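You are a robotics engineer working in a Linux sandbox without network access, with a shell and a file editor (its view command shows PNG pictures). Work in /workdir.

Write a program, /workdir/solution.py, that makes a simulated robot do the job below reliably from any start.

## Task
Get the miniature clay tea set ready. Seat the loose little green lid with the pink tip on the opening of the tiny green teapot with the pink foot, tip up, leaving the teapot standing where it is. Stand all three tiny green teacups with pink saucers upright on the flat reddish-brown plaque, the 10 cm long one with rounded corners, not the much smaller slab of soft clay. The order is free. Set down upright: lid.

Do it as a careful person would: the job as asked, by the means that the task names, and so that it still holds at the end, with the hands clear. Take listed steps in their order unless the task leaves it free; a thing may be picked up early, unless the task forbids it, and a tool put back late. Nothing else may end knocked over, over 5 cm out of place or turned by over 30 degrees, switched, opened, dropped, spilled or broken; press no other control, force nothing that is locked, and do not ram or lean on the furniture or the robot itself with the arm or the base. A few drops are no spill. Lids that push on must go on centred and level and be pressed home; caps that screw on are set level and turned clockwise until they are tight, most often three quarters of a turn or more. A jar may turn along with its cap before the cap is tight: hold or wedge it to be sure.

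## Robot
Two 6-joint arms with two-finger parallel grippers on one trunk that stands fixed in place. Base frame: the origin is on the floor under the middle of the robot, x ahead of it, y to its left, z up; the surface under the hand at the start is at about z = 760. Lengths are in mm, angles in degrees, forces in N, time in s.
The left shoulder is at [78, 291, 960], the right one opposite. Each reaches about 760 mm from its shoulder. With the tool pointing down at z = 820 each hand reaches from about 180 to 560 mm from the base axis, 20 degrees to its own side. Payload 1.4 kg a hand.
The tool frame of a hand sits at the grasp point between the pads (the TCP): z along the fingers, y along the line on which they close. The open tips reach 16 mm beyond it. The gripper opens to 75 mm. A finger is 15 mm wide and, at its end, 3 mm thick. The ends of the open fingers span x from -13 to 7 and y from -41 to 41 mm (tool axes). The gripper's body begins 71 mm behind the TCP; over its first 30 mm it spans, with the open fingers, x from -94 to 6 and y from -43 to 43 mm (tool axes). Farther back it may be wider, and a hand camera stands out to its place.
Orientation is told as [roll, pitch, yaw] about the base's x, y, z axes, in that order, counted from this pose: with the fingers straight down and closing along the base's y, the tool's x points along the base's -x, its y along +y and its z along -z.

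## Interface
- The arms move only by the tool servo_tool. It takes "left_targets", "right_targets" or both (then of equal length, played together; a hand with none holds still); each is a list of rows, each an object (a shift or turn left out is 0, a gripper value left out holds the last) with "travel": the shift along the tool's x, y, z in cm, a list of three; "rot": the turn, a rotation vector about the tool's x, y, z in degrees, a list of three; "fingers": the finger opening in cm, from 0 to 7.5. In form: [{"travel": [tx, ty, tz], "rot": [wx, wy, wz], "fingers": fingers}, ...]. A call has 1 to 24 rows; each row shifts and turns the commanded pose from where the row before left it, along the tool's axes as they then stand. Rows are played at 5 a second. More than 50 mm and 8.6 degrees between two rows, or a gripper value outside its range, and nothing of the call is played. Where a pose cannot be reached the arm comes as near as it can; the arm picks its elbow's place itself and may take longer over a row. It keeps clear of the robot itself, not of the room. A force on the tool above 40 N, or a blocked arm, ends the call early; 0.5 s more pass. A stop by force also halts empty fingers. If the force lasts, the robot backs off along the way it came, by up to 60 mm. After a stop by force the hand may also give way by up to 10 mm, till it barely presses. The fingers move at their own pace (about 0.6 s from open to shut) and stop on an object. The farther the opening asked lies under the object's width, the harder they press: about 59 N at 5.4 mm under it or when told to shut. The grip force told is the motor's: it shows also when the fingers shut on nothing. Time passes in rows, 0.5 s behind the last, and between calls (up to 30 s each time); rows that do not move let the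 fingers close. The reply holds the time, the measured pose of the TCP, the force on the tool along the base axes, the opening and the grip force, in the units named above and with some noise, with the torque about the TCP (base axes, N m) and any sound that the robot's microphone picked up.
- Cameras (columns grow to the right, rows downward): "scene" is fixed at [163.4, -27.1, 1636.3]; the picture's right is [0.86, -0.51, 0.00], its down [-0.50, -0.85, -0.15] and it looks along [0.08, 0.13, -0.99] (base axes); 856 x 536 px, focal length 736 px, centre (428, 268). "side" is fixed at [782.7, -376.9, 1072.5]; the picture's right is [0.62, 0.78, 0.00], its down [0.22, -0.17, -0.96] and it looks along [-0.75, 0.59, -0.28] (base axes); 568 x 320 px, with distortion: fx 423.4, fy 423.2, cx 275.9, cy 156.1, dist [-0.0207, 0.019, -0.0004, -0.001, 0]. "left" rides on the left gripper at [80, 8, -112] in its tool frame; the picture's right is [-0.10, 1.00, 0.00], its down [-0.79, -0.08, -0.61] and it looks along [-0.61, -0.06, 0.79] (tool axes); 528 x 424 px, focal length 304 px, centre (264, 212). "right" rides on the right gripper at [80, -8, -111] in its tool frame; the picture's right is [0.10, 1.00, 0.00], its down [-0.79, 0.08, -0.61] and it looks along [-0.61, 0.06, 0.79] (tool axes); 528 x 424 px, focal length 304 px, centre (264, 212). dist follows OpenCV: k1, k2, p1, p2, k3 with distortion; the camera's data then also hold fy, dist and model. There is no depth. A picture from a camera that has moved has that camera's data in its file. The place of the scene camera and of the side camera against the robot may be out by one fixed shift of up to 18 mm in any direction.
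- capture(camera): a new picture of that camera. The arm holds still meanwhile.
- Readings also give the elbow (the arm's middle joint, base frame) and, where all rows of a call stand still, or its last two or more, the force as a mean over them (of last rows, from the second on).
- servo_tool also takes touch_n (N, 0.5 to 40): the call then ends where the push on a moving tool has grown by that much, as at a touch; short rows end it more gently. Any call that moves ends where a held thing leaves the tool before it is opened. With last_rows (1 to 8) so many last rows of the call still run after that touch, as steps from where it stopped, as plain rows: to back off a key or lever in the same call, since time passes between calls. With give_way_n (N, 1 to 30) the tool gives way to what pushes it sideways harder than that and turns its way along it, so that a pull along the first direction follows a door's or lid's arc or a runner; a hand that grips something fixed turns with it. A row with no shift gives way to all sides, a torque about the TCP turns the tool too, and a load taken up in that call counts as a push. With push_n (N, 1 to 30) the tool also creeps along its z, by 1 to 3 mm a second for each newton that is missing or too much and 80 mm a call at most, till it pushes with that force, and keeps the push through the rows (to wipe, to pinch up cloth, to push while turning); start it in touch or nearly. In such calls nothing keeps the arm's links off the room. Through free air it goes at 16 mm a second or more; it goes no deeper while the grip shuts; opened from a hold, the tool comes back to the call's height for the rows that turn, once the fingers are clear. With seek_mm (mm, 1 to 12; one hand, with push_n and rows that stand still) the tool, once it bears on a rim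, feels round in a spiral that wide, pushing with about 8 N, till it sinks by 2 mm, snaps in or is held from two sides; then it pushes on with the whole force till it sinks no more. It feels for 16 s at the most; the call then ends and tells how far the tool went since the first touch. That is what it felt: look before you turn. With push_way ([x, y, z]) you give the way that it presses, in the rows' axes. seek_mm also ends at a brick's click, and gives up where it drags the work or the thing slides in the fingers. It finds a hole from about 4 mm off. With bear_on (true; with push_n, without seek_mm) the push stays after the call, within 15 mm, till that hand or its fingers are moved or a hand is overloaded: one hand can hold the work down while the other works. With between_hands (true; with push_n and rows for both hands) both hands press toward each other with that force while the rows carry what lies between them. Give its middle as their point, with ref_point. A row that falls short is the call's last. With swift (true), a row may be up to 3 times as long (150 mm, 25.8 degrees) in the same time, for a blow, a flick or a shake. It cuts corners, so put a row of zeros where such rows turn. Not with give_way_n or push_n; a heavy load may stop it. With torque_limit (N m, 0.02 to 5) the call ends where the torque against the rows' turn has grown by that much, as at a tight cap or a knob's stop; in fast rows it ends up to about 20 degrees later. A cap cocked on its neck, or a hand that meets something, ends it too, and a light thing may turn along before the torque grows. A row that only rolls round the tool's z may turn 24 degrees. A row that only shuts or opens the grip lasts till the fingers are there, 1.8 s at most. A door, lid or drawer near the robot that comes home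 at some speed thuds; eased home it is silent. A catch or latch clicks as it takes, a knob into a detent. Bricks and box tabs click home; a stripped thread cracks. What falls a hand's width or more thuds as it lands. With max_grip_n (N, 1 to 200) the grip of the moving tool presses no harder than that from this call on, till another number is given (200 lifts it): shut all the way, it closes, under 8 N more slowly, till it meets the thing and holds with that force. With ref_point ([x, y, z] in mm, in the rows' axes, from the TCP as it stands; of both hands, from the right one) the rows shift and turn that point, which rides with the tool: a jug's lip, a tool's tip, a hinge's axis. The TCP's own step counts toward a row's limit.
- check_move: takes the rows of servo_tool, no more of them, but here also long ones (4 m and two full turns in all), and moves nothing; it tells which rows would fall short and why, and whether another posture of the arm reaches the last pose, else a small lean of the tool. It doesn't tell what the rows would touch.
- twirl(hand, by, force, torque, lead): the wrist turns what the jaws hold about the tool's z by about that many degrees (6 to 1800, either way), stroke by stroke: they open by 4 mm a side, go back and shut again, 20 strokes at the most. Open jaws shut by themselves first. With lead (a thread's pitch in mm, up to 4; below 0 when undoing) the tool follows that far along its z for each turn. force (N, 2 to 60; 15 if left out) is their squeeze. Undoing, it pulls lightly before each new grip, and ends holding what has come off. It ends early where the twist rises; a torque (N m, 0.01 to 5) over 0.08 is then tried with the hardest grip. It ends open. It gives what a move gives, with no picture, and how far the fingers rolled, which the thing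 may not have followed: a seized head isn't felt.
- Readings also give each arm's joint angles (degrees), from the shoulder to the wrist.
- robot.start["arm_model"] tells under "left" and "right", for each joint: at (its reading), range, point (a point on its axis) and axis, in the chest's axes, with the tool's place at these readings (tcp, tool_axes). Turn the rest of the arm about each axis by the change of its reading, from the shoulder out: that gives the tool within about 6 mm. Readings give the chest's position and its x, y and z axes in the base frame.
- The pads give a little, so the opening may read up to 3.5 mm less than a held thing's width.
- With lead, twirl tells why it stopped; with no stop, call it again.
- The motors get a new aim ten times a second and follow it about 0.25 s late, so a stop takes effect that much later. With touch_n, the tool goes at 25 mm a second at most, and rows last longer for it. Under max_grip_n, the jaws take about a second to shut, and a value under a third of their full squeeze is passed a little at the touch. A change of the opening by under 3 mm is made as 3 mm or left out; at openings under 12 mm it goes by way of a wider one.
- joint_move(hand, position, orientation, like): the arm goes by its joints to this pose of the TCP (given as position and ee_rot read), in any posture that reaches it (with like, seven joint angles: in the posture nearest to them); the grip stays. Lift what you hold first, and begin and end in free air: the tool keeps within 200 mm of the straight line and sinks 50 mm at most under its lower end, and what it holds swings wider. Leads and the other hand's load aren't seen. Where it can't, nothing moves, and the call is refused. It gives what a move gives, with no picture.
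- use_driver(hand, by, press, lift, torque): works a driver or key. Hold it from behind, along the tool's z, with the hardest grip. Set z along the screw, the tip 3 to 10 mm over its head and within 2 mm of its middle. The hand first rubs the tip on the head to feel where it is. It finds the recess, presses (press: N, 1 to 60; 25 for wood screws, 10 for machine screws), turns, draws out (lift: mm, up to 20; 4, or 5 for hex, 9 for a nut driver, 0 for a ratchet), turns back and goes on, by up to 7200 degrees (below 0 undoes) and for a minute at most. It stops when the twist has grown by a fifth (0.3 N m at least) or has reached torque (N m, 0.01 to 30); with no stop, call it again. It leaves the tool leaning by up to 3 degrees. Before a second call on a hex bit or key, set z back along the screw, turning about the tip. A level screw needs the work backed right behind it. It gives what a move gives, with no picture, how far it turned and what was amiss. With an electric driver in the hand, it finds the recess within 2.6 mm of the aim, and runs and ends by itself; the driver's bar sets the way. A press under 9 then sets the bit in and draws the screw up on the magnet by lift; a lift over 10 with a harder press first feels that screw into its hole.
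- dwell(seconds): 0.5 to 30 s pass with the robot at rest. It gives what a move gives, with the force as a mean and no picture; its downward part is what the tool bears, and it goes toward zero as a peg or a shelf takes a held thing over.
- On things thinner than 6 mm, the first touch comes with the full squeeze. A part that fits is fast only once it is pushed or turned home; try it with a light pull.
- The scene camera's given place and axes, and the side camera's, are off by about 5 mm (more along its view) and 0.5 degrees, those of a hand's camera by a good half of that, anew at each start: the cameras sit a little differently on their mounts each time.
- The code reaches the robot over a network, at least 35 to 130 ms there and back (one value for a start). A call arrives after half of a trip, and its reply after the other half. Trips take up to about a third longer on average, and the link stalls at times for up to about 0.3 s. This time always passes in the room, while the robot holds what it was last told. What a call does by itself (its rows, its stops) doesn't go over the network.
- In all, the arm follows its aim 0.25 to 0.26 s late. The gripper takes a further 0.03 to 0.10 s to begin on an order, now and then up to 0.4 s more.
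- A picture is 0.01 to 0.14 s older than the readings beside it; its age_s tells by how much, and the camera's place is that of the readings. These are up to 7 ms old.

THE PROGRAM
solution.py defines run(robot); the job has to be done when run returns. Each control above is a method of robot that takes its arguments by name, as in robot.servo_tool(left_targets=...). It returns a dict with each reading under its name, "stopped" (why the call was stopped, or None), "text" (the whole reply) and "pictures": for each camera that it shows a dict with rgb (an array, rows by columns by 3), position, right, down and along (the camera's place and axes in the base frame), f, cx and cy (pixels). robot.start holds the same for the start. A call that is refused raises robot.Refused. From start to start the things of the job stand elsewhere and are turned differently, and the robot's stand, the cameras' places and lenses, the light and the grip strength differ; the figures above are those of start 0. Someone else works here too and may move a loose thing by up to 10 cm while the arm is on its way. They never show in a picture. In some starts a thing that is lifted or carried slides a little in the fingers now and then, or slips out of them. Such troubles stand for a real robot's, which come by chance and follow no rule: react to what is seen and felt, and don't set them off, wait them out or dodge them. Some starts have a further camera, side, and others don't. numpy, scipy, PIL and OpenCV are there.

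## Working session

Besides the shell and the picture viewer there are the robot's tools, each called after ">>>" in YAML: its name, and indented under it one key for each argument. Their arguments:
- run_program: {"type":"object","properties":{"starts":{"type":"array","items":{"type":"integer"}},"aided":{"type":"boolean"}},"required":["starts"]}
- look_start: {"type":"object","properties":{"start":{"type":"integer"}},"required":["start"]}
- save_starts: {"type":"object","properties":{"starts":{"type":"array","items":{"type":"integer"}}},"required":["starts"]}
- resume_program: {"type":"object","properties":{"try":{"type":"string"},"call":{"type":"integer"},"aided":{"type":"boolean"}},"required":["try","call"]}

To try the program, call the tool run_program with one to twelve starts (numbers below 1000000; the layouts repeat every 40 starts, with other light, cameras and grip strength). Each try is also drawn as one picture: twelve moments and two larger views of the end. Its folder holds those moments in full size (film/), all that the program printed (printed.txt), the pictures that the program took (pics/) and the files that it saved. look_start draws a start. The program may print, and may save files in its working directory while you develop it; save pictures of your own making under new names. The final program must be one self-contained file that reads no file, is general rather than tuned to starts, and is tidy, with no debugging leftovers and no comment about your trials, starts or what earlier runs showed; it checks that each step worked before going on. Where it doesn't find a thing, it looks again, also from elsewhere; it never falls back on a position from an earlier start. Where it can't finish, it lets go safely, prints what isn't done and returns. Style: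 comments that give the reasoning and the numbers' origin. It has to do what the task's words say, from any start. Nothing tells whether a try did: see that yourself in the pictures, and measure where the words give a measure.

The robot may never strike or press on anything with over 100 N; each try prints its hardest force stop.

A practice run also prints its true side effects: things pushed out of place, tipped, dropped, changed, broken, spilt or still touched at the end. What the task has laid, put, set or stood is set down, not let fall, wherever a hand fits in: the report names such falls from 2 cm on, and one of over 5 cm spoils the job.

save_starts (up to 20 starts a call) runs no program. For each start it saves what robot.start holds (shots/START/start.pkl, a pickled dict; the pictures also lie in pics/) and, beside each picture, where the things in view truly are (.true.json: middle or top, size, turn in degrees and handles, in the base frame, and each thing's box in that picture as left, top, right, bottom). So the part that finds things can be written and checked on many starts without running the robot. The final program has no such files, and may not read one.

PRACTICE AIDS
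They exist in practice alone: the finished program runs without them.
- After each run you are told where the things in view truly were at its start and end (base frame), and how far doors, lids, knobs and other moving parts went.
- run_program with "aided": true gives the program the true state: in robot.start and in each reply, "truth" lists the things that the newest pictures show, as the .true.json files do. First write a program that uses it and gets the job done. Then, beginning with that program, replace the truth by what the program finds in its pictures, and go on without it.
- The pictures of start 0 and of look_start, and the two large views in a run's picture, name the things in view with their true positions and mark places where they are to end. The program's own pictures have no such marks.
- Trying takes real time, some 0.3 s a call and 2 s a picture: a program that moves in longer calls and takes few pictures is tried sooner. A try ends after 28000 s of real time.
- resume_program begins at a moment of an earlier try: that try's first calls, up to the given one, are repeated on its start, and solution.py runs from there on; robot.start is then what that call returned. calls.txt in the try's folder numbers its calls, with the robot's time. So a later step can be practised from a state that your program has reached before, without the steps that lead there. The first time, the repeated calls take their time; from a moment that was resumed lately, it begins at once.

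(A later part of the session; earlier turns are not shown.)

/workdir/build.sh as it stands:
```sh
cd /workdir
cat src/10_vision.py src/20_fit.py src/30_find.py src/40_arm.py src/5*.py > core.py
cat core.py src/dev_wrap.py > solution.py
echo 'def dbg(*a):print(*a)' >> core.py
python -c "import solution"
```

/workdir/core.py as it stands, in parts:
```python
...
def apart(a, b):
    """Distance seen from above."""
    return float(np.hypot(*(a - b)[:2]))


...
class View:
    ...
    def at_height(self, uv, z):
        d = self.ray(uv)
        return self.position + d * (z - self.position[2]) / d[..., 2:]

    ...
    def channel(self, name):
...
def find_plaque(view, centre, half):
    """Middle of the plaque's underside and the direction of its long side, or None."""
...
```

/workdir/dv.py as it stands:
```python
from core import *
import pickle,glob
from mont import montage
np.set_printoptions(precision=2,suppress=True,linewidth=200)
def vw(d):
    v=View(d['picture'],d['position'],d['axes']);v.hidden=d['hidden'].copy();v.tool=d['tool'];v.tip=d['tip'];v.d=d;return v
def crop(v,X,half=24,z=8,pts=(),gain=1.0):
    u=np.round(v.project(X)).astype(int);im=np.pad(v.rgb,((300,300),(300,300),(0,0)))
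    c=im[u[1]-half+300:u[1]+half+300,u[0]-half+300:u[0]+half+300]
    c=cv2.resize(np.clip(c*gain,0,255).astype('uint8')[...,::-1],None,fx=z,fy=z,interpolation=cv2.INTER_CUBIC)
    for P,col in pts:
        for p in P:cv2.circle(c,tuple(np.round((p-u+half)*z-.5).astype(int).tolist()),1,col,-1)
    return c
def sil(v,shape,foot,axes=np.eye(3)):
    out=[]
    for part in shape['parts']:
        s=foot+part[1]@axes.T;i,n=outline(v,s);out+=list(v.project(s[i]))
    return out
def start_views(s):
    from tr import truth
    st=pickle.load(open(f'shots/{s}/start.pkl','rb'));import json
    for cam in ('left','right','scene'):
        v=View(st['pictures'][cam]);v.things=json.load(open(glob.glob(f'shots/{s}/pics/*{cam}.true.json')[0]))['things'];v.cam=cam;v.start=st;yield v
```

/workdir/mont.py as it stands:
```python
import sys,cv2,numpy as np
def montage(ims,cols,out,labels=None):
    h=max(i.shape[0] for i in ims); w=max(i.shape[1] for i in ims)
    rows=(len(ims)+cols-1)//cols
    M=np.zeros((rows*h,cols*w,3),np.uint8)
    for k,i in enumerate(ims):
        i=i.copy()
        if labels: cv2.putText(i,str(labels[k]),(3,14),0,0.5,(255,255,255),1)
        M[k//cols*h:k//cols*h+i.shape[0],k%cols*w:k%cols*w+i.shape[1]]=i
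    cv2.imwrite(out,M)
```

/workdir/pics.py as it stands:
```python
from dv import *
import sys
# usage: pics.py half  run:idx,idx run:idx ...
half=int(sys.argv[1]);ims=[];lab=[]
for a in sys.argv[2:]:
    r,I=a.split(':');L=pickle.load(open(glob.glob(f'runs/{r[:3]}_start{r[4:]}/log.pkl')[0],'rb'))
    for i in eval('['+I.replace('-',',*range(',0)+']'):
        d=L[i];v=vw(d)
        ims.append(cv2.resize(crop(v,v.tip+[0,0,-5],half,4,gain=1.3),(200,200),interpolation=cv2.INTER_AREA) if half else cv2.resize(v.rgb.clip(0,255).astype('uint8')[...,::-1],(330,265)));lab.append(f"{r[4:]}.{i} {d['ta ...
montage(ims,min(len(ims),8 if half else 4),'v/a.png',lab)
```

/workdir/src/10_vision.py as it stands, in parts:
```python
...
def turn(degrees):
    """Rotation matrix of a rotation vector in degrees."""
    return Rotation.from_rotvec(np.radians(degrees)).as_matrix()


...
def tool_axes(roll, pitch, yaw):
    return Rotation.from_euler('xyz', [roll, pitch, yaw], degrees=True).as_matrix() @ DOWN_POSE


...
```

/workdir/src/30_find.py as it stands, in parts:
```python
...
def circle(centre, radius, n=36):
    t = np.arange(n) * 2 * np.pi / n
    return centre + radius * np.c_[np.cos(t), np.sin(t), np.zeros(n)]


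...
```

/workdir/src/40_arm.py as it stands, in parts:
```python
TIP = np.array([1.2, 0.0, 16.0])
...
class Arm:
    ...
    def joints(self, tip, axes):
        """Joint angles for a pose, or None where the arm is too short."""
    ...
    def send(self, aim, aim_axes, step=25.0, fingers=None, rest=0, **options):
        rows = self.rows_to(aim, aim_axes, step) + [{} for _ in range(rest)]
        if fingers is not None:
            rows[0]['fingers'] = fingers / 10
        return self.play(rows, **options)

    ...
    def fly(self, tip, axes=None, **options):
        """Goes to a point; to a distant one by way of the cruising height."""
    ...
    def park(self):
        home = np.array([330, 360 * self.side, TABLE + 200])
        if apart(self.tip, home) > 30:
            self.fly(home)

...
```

>>> resume_program:
  try: "017_start40"
  call: 56
  aided: true

```text
start 40: the program ran to its end; ended at 65 s after 6 calls; force stops 0; side effects: teapot lid is still touched; picture: runs/018_start40/film.png
truly, at the start (base frame, mm): clay teapot lid middle [258.0, 226.0, 766.0], turned 67.0 degrees; clay teapot middle [381.0, 160.0, 771.0], turned -77.0 degrees; clay teacup with pressed-on saucer middle [420.0, -43.0, 770.0], turned 47.0 degrees; clay base plaque top [280.0, 50.0, 766.0], turned -90.0 degrees; clay teacup with pressed-on saucer middle [415.0, -86.0, 769.0], turned -128.0 degrees; clay teacup with pressed-on saucer middle [368.0, -68.0, 765.0], turned 169.0 degrees; clay base plaque middle [280.0, 50.0, 763.0], turned -90.0 degrees; orange clay figurine middle [412.0, 67.0, 779.0], turned -90.0 degrees; small wooden tray middle [415.0, -85.0, 764.0], turned -90.0 degrees; clay plate middle [407.0, -218.0, 769.0], turned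 -90.0 degrees; clay ox middle [439.0, 73.0, 787.0], turned -90.0 degrees; clay cooking stove middle [443.0, -212.0, 774.0], turned -82.0 degrees; clay plate middle [407.0, -252.0, 769.0], turned -90.0 degrees; clay watermelon half middle [483.0, 74.0, 800.0], turned -90.0 degrees; clay watermelon half middle [480.0, 64.0, 800.0], turned -90.0 degrees; clay watermelon middle [484.0, 52.0, 804.0], turned -90.0 degrees
truly, at the end (base frame, mm): clay teapot lid middle [258.0, 225.0, 767.0], turned 74.0 degrees; clay teapot middle [381.0, 160.0, 771.0], turned -77.0 degrees; clay teacup with pressed-on saucer middle [420.0, -43.0, 770.0], turned 47.0 degrees; clay base plaque top [280.0, 50.0, 766.0], turned -90.0 degrees; clay teacup with pressed-on saucer middle [415.0, -86.0, 769.0], turned -128.0 degrees; clay teacup with pressed-on saucer middle [368.0, -68.0, 765.0], turned 169.0 degrees; clay base plaque middle [280.0, 50.0, 763.0], turned -90.0 degrees; clay plum middle [409.0, -360.0, 773.0], turned -40.0 degrees; clay lemon middle [409.0, -326.0, 773.0], turned -90.0 degrees; orange clay figurine middle [412.0, 67.0, 779.0], turned -90.0 degrees; clay flatbread middle [409.0, -290.0, 769.0], turned -90.0 degrees; clay pail middle [451.0, -372.0, 777.0], turned -90.0 degrees; clay cooking pot middle [449.0, -336.0, 774.0], turned -90.0 degrees; clay ox middle [439.0, 73.0, 787.0], turned -90.0 degrees; clay water pitcher middle [453.0, -302.0, 776.0], turned -90.0 degrees; clay plate middle [407.0, -252.0, 769.0], turned -90.0 degrees
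truly, parts that move: clay house door turns from 0 (shut) to 100 (open) degrees: 38 at the start, 38 to 38 on the way, 38 at the end
start [260.8, 228.1, 780.6] [0.1, -1.1, 1.4] 24.3 0.1  [[258.0, 226.0, 766.0]]
still [260.7, 228.1, 780.5] [0.2, -1.2, 1.1] 24.3 0.0  [[258.0, 226.0, 766.0]]
1.6 [259.6, 229.0, 779.2] [1.4, -1.1, -0.2] 15.7 0.1  [[258.0, 226.0, 766.0]]
1.3 [259.5, 228.9, 779.2] [-0.5, -0.6, 0.1] 12.6 0.0  [[258.0, 226.0, 766.0]]
1.0 [259.4, 228.7, 779.3] [1.1, 0.4, 0.0] 10.9 9.1  [[258.0, 225.0, 767.0]]
0.7 [259.4, 228.6, 779.3] [-1.1, -0.1, 0.9] 10.4 27.2  [[258.0, 225.0, 767.0]]
0 [259.4, 228.6, 779.3] [0.2, -0.3, 0.1] 10.4 26.9  [[258.0, 225.0, 767.0]]
```

```bash
cd /workdir && cat > an30.py <<'E'
from dv import *
ims=[];lab=[];n=0
for f in sorted(glob.glob('runs/017*/log.pkl')):
    L=pickle.load(open(f,'rb'));P=[np.array(t['centre']) for d in L for t in d['truth'] if t['name']=='clay base plaque' and 'centre' in t][0]
    for i,d in enumerate(L):
        if d['tag'] not in('move_cup','observe','visit'):continue
        v=vw(d);c=v.at_height(v.centre-(0,60),760);r=find_plaque(v,c,220) if d['tag']!='move_cup' else find_plaque(v,np.r_[P[:2],760],160);n+=1
        if (r is None and d['tag']=='move_cup') or (r and apart(r[0],P)>25):
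            im=v.rgb.clip(0,255).astype('uint8')[...,::-1].copy();m=v.channel('is red')>.17;im[m&(np.indices(m.shape).sum(0)%2==0)]=(0,255,0)
            ims.append(cv2.resize(im,(330,265),interpolation=cv2.INTER_AREA));lab.append(f"{f[14:16]}.{i} {r[0][:2].round() if r else ''}")
print(n,lab);montage(ims[:12],4,'v/a.png',lab)
E
sh build.sh; python an30.py; cut -c1-120 runs/017_start43/dbg.txt | sed -n 4,45p
```

```text
187 ['40.37 ', '40.47 ', '40.61 ', '43.64 ', '43.86 ', '43.99 ', '44.10 [720. 137.]', '45.31 ', '45.32 [328.  75.]', '45.38 [319.  81.]', '45.47 [314.  81.]', '45.48 [312.  81.]', '45.55 [312.  80.]', '45.56 [311.  79.]']
 10    26 plan 2 1 0.00 4 0 -15
 12    30 plan 1 1 1.81 4 30 -30
 14    39 touch -1.20 3.06 9.89
 16    44 straddle [0.05 0.53 0.37] 0.43
 16    46    tilt clay teapot lid [344.0, 304.0, 767.0] 39
 16    46 shut 9.90
 17    48    tilt clay teapot lid [341.0, 304.0, 808.0] 39
 17    52    tilt clay teapot lid [501.0, 201.0, 810.0] 39
 18    52 slide [-0.2   0.05] 22.72 9.90
 18    55    tilt clay teapot lid [500.0, 202.0, 802.0] 39
 19    55 slide [-0.11  0.08] 19.04 9.90
 19    59    tilt clay teapot lid [490.0, 207.0, 789.0] 39
 20    59 slide [-0.11  0.07] 19.59 9.90
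 20    59 stroke 0 [1.1  1.91] [-0.26  3.33  0.  ] 9.58 [488.89 199.37 758.94]
 20    63    tilt clay teapot lid [491.0, 203.0, 789.0] 39
 21    63 slide [-0.1   0.04] 19.90 9.90
 21    63 stroke 1 [0. 0.] [ 1.07  0.03 -0.2 ] 11.08 [488.65 199.8  758.94]
 21    67    tilt clay teapot lid [488.0, 204.0, 789.0] 38
 22    67 slide [-0.11  0.13] 20.65 9.90
 22    67 stroke 2 [0. 0.] [-1.84  0.71 -0.17] 11.20 [488.83 199.46 758.94]
 22    71    tilt clay teapot lid [490.0, 203.0, 789.0] 38
 23    71 slide [-0.13  0.05] 19.69 9.90
 23    71 stroke 3 [0. 0.] [ 0.27 -0.23 -0.36] 10.76 [488.55 199.62 758.94]
 23    75    tilt clay teapot lid [491.0, 203.0, 789.0] 38
 24    75 slide [-0.17 -0.  ] 20.66 9.90
 24    75 stroke 4 [-0.2  0.2] [ 0.56 -0.48 -0.33] 10.68 [488.64 199.68 758.94]
 24    78    tilt clay teapot lid [489.0, 203.0, 789.0] 38
 25    78 slide [-0.17 -0.  ] 20.45 9.90
 25    78 stroke 5 [-0.3  0.2] [-1.09  0.12 -0.24] 11.01 [489.13 199.65 758.94]
 25    82    tilt clay teapot lid [491.0, 204.0, 789.0] 38
 26    82 slide [-0.24 -0.08] 21.60 9.90
 26    82 stroke 6 [-0.1  0.3] [ 0.82  0.55 -0.1 ] 10.89 [488.58 199.65 758.94]
 27    86 slide [-0.26 -0.1 ] 23.15 9.90
 27    86 stroke 7 [-0.2  0.3] [ 0.53  0.45 -0.09] 10.91 [488.69 199.62 758.94]
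 27    90    tilt clay teapot lid [489.0, 203.0, 789.0] 38
 28    90 slide [-0.28 -0.06] 22.48 9.90
 28    90 stroke 8 [-0.3  0.2] [-0.81  0.07 -0.3 ] 10.82 [488.71 199.49 758.94]
 28    94    tilt clay teapot lid [490.0, 203.0, 789.0] 38
 29    94 slide [-0.26 -0.07] 22.51 9.90
 29    94 stroke 9 [-0.2  0.3] [ 0.22 -0.18 -0.51] 10.92 [488.17 199.83 758.94]
 29    98    tilt clay teapot lid [490.0, 204.0, 789.0] 38
 30    98 slide [-0.25 -0.03] 22.45 9.90
```

View /workdir/v/a.png

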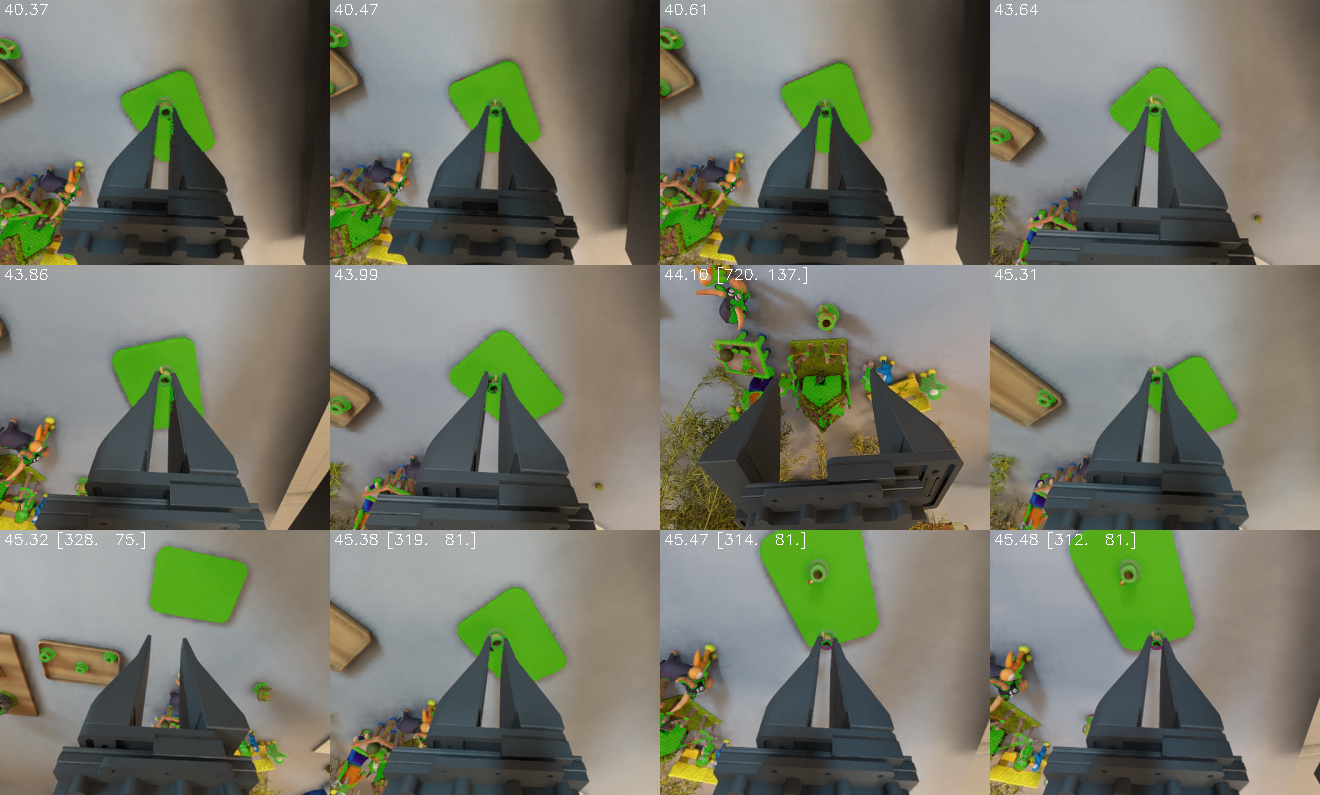

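```bash
cd /workdir && grep -v "tilt clay teapot" runs/017_start43/dbg.txt | grep -v -e slide -e stroke -e plan| cut -c1-130 | sed -n 7,60p; grep -B4 SETBACK runs/017_start42/dbg.txt | cut -c1-100; python pics.py 32 017_43:15,16,62,63,64,67,68,69,73,74,75,76,77 017_42:31,32,36,37,38
```

```text
 35   118 SETBACK the lid does not go in
 35   128 touch -1.00 3.06 10.08
 59   212 SETBACK no lid is to be seen
 60   216 placed 0
 61   218 cup [460.95 -91.44 760.  ] 230.00
 63   226 touch 4.28 4.19 13.99
 64   234 straddle [-2.05 -0.99  0.3 ] 0.16
 64   236 shut 9.00
 65   241 SETBACK the plaque is no longer there
 65   251 touch -1.69 7.17 13.47
 66   262 placed 0
 67   264 cup [458.58 -60.35 760.  ] 290.00
 69   273 touch 4.89 -5.67 4.76
 70   288 SETBACK the outline does not fit (0.17)
 71   296 placed 0
 72   299 cup [465.69 -92.87 760.  ] 230.00
 74   307 touch 4.33 6.63 16.43
 75   323 straddle [-6.55 -3.65 -3.29] 0.09
 76   336 straddle [-3.06 -1.16 -3.45] 0.51
 77   347 straddle [2.7  2.36 0.89] 0.70
 78   360 straddle [3.63 3.05 4.04] 0.84
 79   372 straddle [1.18 1.53 5.61] 0.73
 79   375 shut 0.00
 79   375 SETBACK the grip is 0.0 mm wide
 80   382 placed 0
 81   384 cup [461.45 -90.8  760.  ] 230.00
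 83   392 touch 5.10 -3.28 7.32
 84   406 straddle [0.88 1.12 1.21] 0.53
 85   417 straddle [-1.25 -0.6  -2.59] 0.10
 86   421 straddle [ 1.79  0.21 -0.56] -0.71
 86   424 shut 9.00
 87   429 SETBACK the plaque is no longer there
 87   439 touch -1.31 7.91 14.61
 88   449 placed 0
 89   452 cup [458.55 -60.79 760.  ] 290.00
 91   462 touch 4.08 -3.04 6.51
 92   476 straddle [-5.22 -1.75 -3.11] 5.21
 93   488 straddle [-1.19 -1.07 -5.23] 1.20
 94   499 straddle [ 0.18 -0.02 -0.97] -0.18
 94   502 STOP stopped in row 3 (right hand): the held thing left the tool; the commanded pose is now the measured one [2.29 2.22 
 94   502 SETBACK stopped in row 3 (right hand): the held thing left the tool; the commanded pose is now the measured one
 95   510 placed 0
 96   513 cup [466.82 -92.78 760.  ] 230.00
 98   522 touch 4.33 0.82 10.63
 99   535 straddle [-0.74 -1.07 -0.59] 0.11
 99   538 shut 9.60
100   543 SETBACK the plaque is no longer there
100   553 touch -0.82 7.07 14.29
 38   161 placed 2
 38   161 plan 2 -1 0.43 4 30 60
 39   163 plan 1 -1 13.06 4 0 60
 39   163 cup [492.09 -47.65 760.  ] 160.00
 41   167 SETBACK the cup is no longer there
--
 42   174 plan 2 -1 0.43 4 30 60
 43   176 plan 1 -1 13.16 4 0 75
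 43   176 cup [492.35 -47.36 760.  ] 160.00
 45   183 touch 0.67 0.50 6.72
 46   194 SETBACK the outline does not fit (0.29)
```

View /workdir/v/a.png

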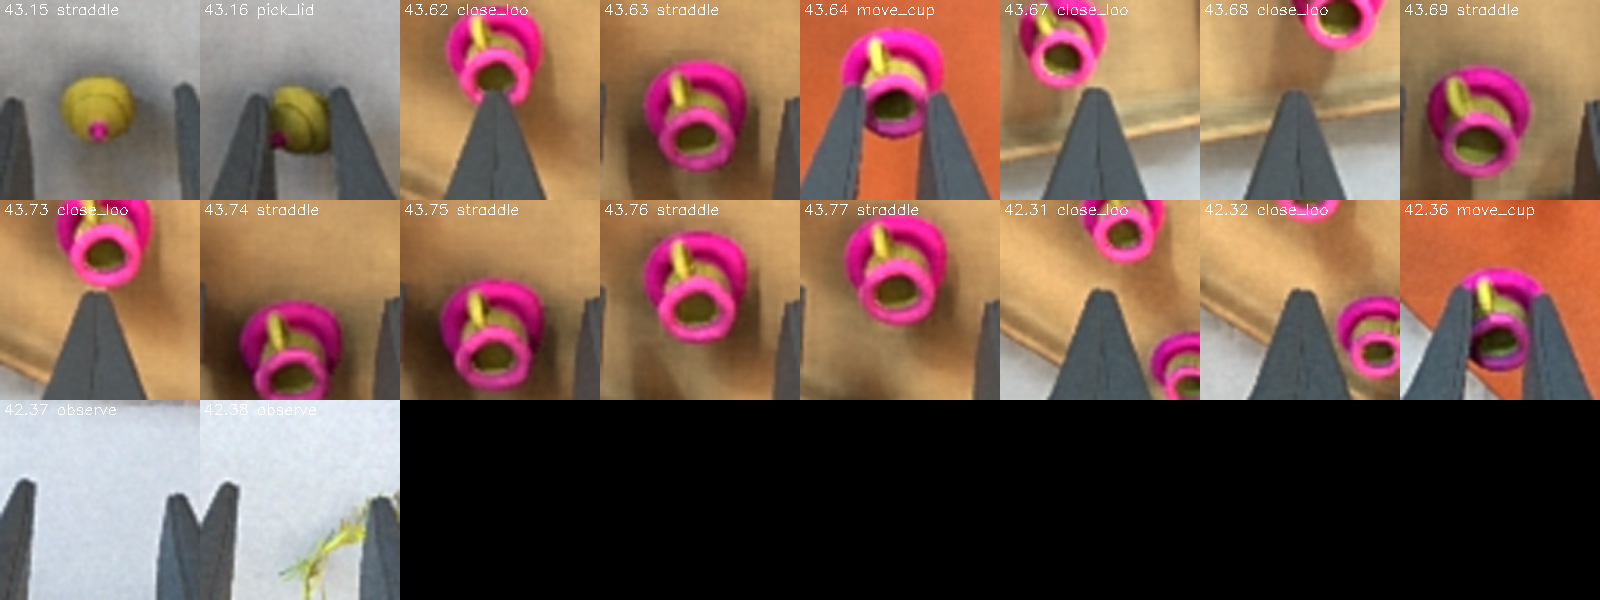

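```bash
cd /workdir && cat > src/dev_joint.py <<'E'

import pickle
def dbg(*a):pass
def fk(A,q):
    p=A.model_wrist-A.model_axes@A.wrist;R=A.model_axes
    for k in range(5,-1,-1):
        T=turn((q[k]-A.at[k])*A.joint_axes[k]);p=A.pivots[k]+T@(p-A.pivots[k]);R=T@R
    return p,R
def ik(A,tcp,R):return A.joints(tcp+R@TIP,R)
def run(robot):
    rng=np.random.default_rng(1);OUT={}
    for name,P,yaw in(('right',[465,-86,830.],30),('left',[280,226,830.],-30)):
        A=Arm(robot,name);A.fly(np.array(P),tool_axes(0,-6,yaw),fingers=24);q0=ik(A,A.tcp,A.read_axes);D=[]
        for k in range(70):
            q=ik(A,A.tcp,A.read_axes);lag=rng.uniform(-1,1,6)*[.7,1.5,1.2,1.5,1.5,1.5]
            lag=np.where(abs(q-q0)>1.5,-abs(lag)*np.sign(q-q0),lag)
            if k%2:lag*=rng.random(6)<.35
            c0=ik(A,A.aim,A.aim_axes);A.send(*fk(A,q+lag),step=STEP[k%3])
            D.append((q,c0,ik(A,A.aim,A.aim_axes),ik(A,A.tcp,A.read_axes),k))
        OUT[name]=D;A.park()
    pickle.dump(OUT,open('j.pkl','wb'))
STEP=(30,5,2.5)
E
cat src/10_vision.py src/20_fit.py src/30_find.py src/40_arm.py src/dev_joint.py > solution.py
cat > an31.py <<'E'
import pickle,glob,numpy as np,cv2,sys
from mont import montage
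ims=[];lab=[]
for f in sorted(glob.glob(f'runs/{sys.argv[1]}*/j.pkl')):
  for name,D in pickle.load(open(f,'rb')).items():
    for j in range(6):
        im=np.zeros((220,220,3),'uint8');cv2.line(im,(110,0),(110,220),(70,70,70));cv2.line(im,(0,110),(220,110),(70,70,70));S=[140,70,80,70,70,70][j]
        for q,c0,c,q1,k in D:cv2.circle(im,(int(110+S*(c-q)[j]),int(110-S*(q1-q)[j])),2,[(255,255,0),(0,255,0),(0,128,255)][k%3],-1)
        ims.append(im);lab.append(f'{f[14:16]} {name} j{j} +-{110/S:.1f}')
montage(ims,6,'v/a.png',lab)
E
```

```text
(no output)
```

>>> run_program:
  starts: [43,40]
  aided: true

```text
start 43: the program ran to its end; ended at 166 s after 148 calls; force stops 0; side effects: none; picture: runs/019_start43/film.png
truly, at the start (base frame, mm): clay teapot lid middle [344.0, 304.0, 766.0], turned -150.0 degrees; clay teapot middle [488.0, 203.0, 771.0], turned 126.0 degrees; clay teacup with pressed-on saucer middle [454.0, -123.0, 770.0], turned 120.0 degrees; clay base plaque top [330.0, 50.0, 766.0], turned -90.0 degrees; clay teacup with pressed-on saucer middle [465.0, -86.0, 769.0], turned -128.0 degrees; clay teacup with pressed-on saucer middle [462.0, -54.0, 769.0], turned -78.0 degrees; clay base plaque middle [330.0, 50.0, 763.0], turned -90.0 degrees; small wooden tray middle [465.0, -85.0, 764.0], turned -90.0 degrees; clay plate middle [457.0, -218.0, 769.0], turned -90.0 degrees; clay plate middle [457.0, -252.0, 769.0], turned -90.0 degrees; clay cooking stove middle [493.0, -212.0, 774.0], turned -82.0 degrees; orange clay figurine middle [462.0, 67.0, 779.0], turned -90.0 degrees; clay flatbread middle [459.0, -290.0, 769.0], turned -90.0 degrees; clay griddle middle [497.0, -260.0, 770.0], turned -110.0 degrees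; clay ox middle [489.0, 73.0, 787.0], turned -90.0 degrees; clay watermelon middle [534.0, 52.0, 804.0], turned -90.0 degrees
truly, at the end (base frame, mm): clay teapot lid middle [344.0, 304.0, 766.0], turned -150.0 degrees; clay teapot middle [488.0, 203.0, 771.0], turned 126.0 degrees; clay teacup with pressed-on saucer middle [454.0, -123.0, 770.0], turned 120.0 degrees; clay base plaque top [330.0, 50.0, 766.0], turned -90.0 degrees; clay teacup with pressed-on saucer middle [465.0, -86.0, 769.0], turned -128.0 degrees; clay teacup with pressed-on saucer middle [462.0, -54.0, 769.0], turned -78.0 degrees; clay plum middle [459.0, -360.0, 773.0], turned -40.0 degrees; clay lemon middle [459.0, -326.0, 773.0], turned -90.0 degrees; clay flatbread middle [459.0, -290.0, 769.0], turned -90.0 degrees; clay pail middle [501.0, -372.0, 777.0], turned -90.0 degrees; clay cooking pot middle [499.0, -336.0, 774.0], turned -90.0 degrees; clay plate middle [457.0, -252.0, 769.0], turned -90.0 degrees; clay water pitcher middle [503.0, -302.0, 776.0], turned -90.0 degrees; banding wheel plate middle [290.0, -580.0, 814.0], turned to -0.0 degrees (shut 0.0, open 360.0); clay plate middle [457.0, -218.0, 769.0], turned -90.0 degrees; clay griddle middle [497.0, -260.0, 770.0], turned -110.0 degrees
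truly, parts that move: banding wheel plate turns from 0 (shut) to 360 (open) degrees: -0 at the start, -0 to -0 on the way, -0 at the end

start 40: the program ran to its end; ended at 167 s after 148 calls; force stops 0; side effects: none; picture: runs/019_start40/film.png
truly, at the start (base frame, mm): clay teapot lid middle [258.0, 226.0, 766.0], turned 67.0 degrees; clay teapot middle [381.0, 160.0, 771.0], turned -77.0 degrees; clay teacup with pressed-on saucer middle [420.0, -43.0, 770.0], turned 47.0 degrees; clay base plaque top [280.0, 50.0, 766.0], turned -90.0 degrees; clay teacup with pressed-on saucer middle [415.0, -86.0, 769.0], turned -128.0 degrees; clay teacup with pressed-on saucer middle [368.0, -68.0, 765.0], turned 169.0 degrees; clay base plaque middle [280.0, 50.0, 763.0], turned -90.0 degrees; orange clay figurine middle [412.0, 67.0, 779.0], turned -90.0 degrees; small wooden tray middle [415.0, -85.0, 764.0], turned -90.0 degrees; clay plate middle [407.0, -218.0, 769.0], turned -90.0 degrees; clay ox middle [439.0, 73.0, 787.0], turned -90.0 degrees; clay cooking stove middle [443.0, -212.0, 774.0], turned -82.0 degrees; clay plate middle [407.0, -252.0, 769.0], turned -90.0 degrees; clay watermelon half middle [483.0, 74.0, 800.0], turned -90.0 degrees; clay watermelon half middle [480.0, 64.0, 800.0], turned -90.0 degrees; clay watermelon middle [484.0, 52.0, 804.0], turned -90.0 degrees
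truly, at the end (base frame, mm): clay teapot lid middle [258.0, 226.0, 766.0], turned 67.0 degrees; clay teapot middle [381.0, 160.0, 771.0], turned -77.0 degrees; clay teacup with pressed-on saucer middle [420.0, -43.0, 770.0], turned 47.0 degrees; clay base plaque top [280.0, 50.0, 766.0], turned -90.0 degrees; clay teacup with pressed-on saucer middle [415.0, -86.0, 769.0], turned -128.0 degrees; clay teacup with pressed-on saucer middle [368.0, -68.0, 765.0], turned 169.0 degrees; clay plum middle [409.0, -360.0, 773.0], turned -40.0 degrees; clay lemon middle [409.0, -326.0, 773.0], turned -90.0 degrees; clay flatbread middle [409.0, -290.0, 769.0], turned -90.0 degrees; clay pail middle [451.0, -372.0, 777.0], turned -90.0 degrees; clay cooking pot middle [449.0, -336.0, 774.0], turned -90.0 degrees; clay water pitcher middle [453.0, -302.0, 776.0], turned -90.0 degrees; clay plate middle [407.0, -252.0, 769.0], turned -90.0 degrees; clay griddle middle [447.0, -260.0, 770.0], turned -110.0 degrees; display board middle [465.0, -290.0, 764.0], turned -90.0 degrees; clay plate middle [407.0, -218.0, 769.0], turned -90.0 degrees
```

```bash
cd /workdir && python an31.py 019
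```

```text
(no output)
```

View /workdir/v/a.png

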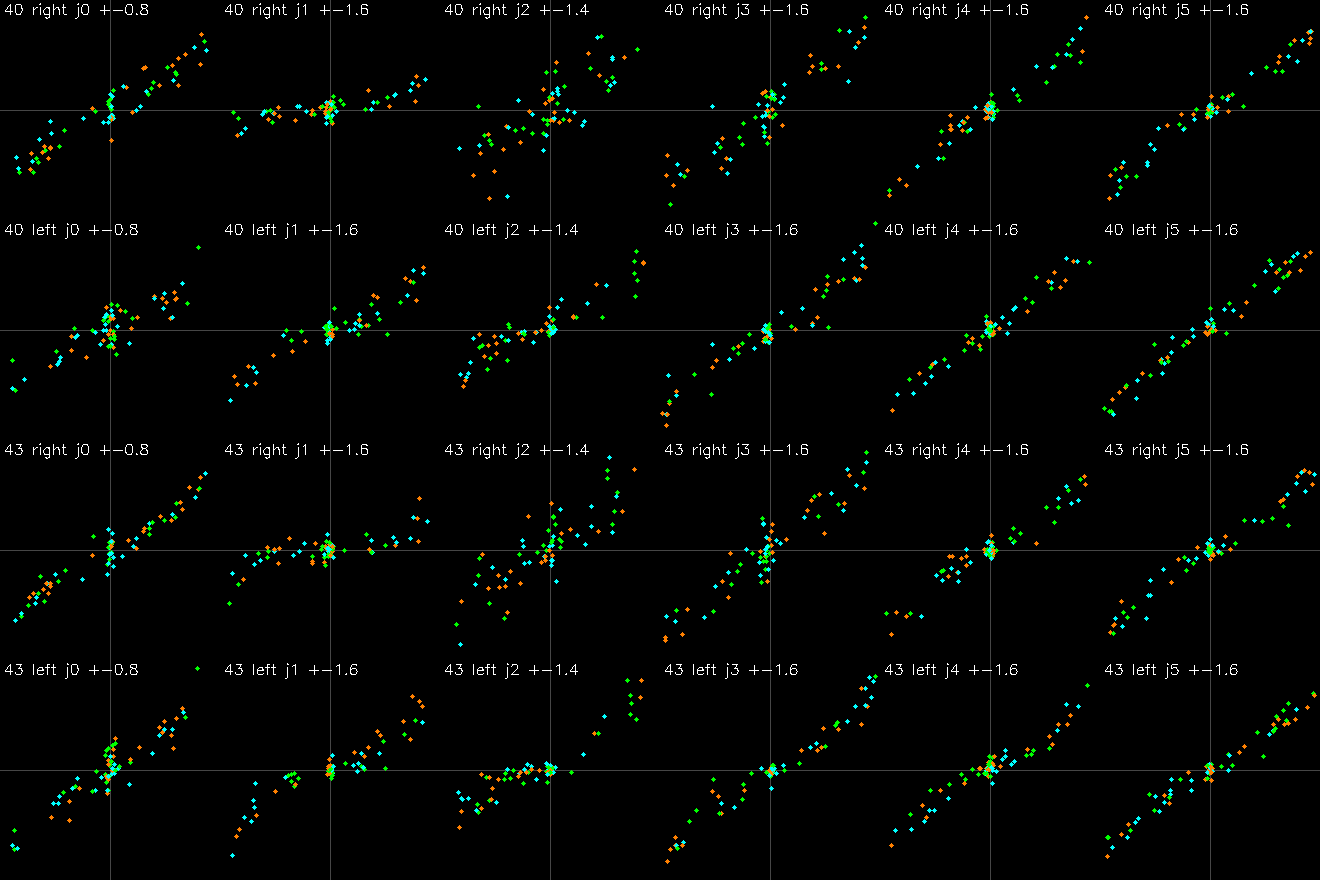

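```bash
cd /workdir && cat > an32.py <<'E'
import pickle,glob,numpy as np,cv2,sys
from mont import montage
np.set_printoptions(precision=2,suppress=True,linewidth=200)
for f in sorted(glob.glob(f'runs/{sys.argv[1]}*/j.pkl')):
  for name,D in pickle.load(open(f,'rb')).items():
    q,c0,c,q1=[np.array([d[k] for d in D]) for k in range(4)]
    for j in range(3):
        L=(c-q);P=(c0-q);M=(q1-q)[:,j]
        X=np.c_[L[:,:4],P[:,:4],L[:,j]**3,np.ones(len(M))];w=np.linalg.lstsq(X,M,rcond=None)[0]
        print(f[14:16],name,j,'lag',w[:4],'prev',w[4:8],w[8:],'res',(M-X@w).std().round(3))
E
python an32.py 019
```

```text
40 right 0 lag [ 0.55 -0.01 -0.01 -0.01] prev [-0.12 -0.02 -0.    0.04] [0.27 0.  ] res 0.072
40 right 1 lag [ 0.01  0.12 -0.03  0.02] prev [ 0.19 -0.01 -0.   -0.06] [0.06 0.03] res 0.091
40 right 2 lag [-0.04  0.07  0.72  0.06] prev [-0.55 -0.02  0.21  0.11] [0.01 0.03] res 0.245
40 left 0 lag [ 0.38 -0.01  0.01  0.03] prev [-0.15  0.01 -0.04 -0.02] [0.51 0.01] res 0.084
40 left 1 lag [-0.02  0.23  0.02 -0.02] prev [ 0.16  0.08  0.09 -0.07] [0.23 0.01] res 0.109
40 left 2 lag [-0.04  0.02  0.33  0.03] prev [-0.18  0.02  0.    0.03] [0.21 0.07] res 0.122
43 right 0 lag [ 0.47 -0.01  0.   -0.  ] prev [-0.19 -0.01  0.03  0.  ] [0.58 0.  ] res 0.049
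43 right 1 lag [ 0.01 -0.04 -0.01  0.  ] prev [-0.03  0.01  0.14  0.22] [0.21 0.02] res 0.106
43 right 2 lag [-0.09  0.03  0.64  0.05] prev [-0.01 -0.09  0.1  -0.06] [0.09 0.07] res 0.227
43 left 0 lag [ 0.6  -0.03  0.04 -0.  ] prev [-0.17 -0.01 -0.    0.06] [0.49 0.01] res 0.078
43 left 1 lag [-0.01  0.19  0.01 -0.02] prev [0.07 0.07 0.03 0.02] [0.28 0.02] res 0.116
43 left 2 lag [ 0.1  -0.03  0.43  0.01] prev [ 0.19  0.02  0.03 -0.05] [0.16 0.12] res 0.134
```

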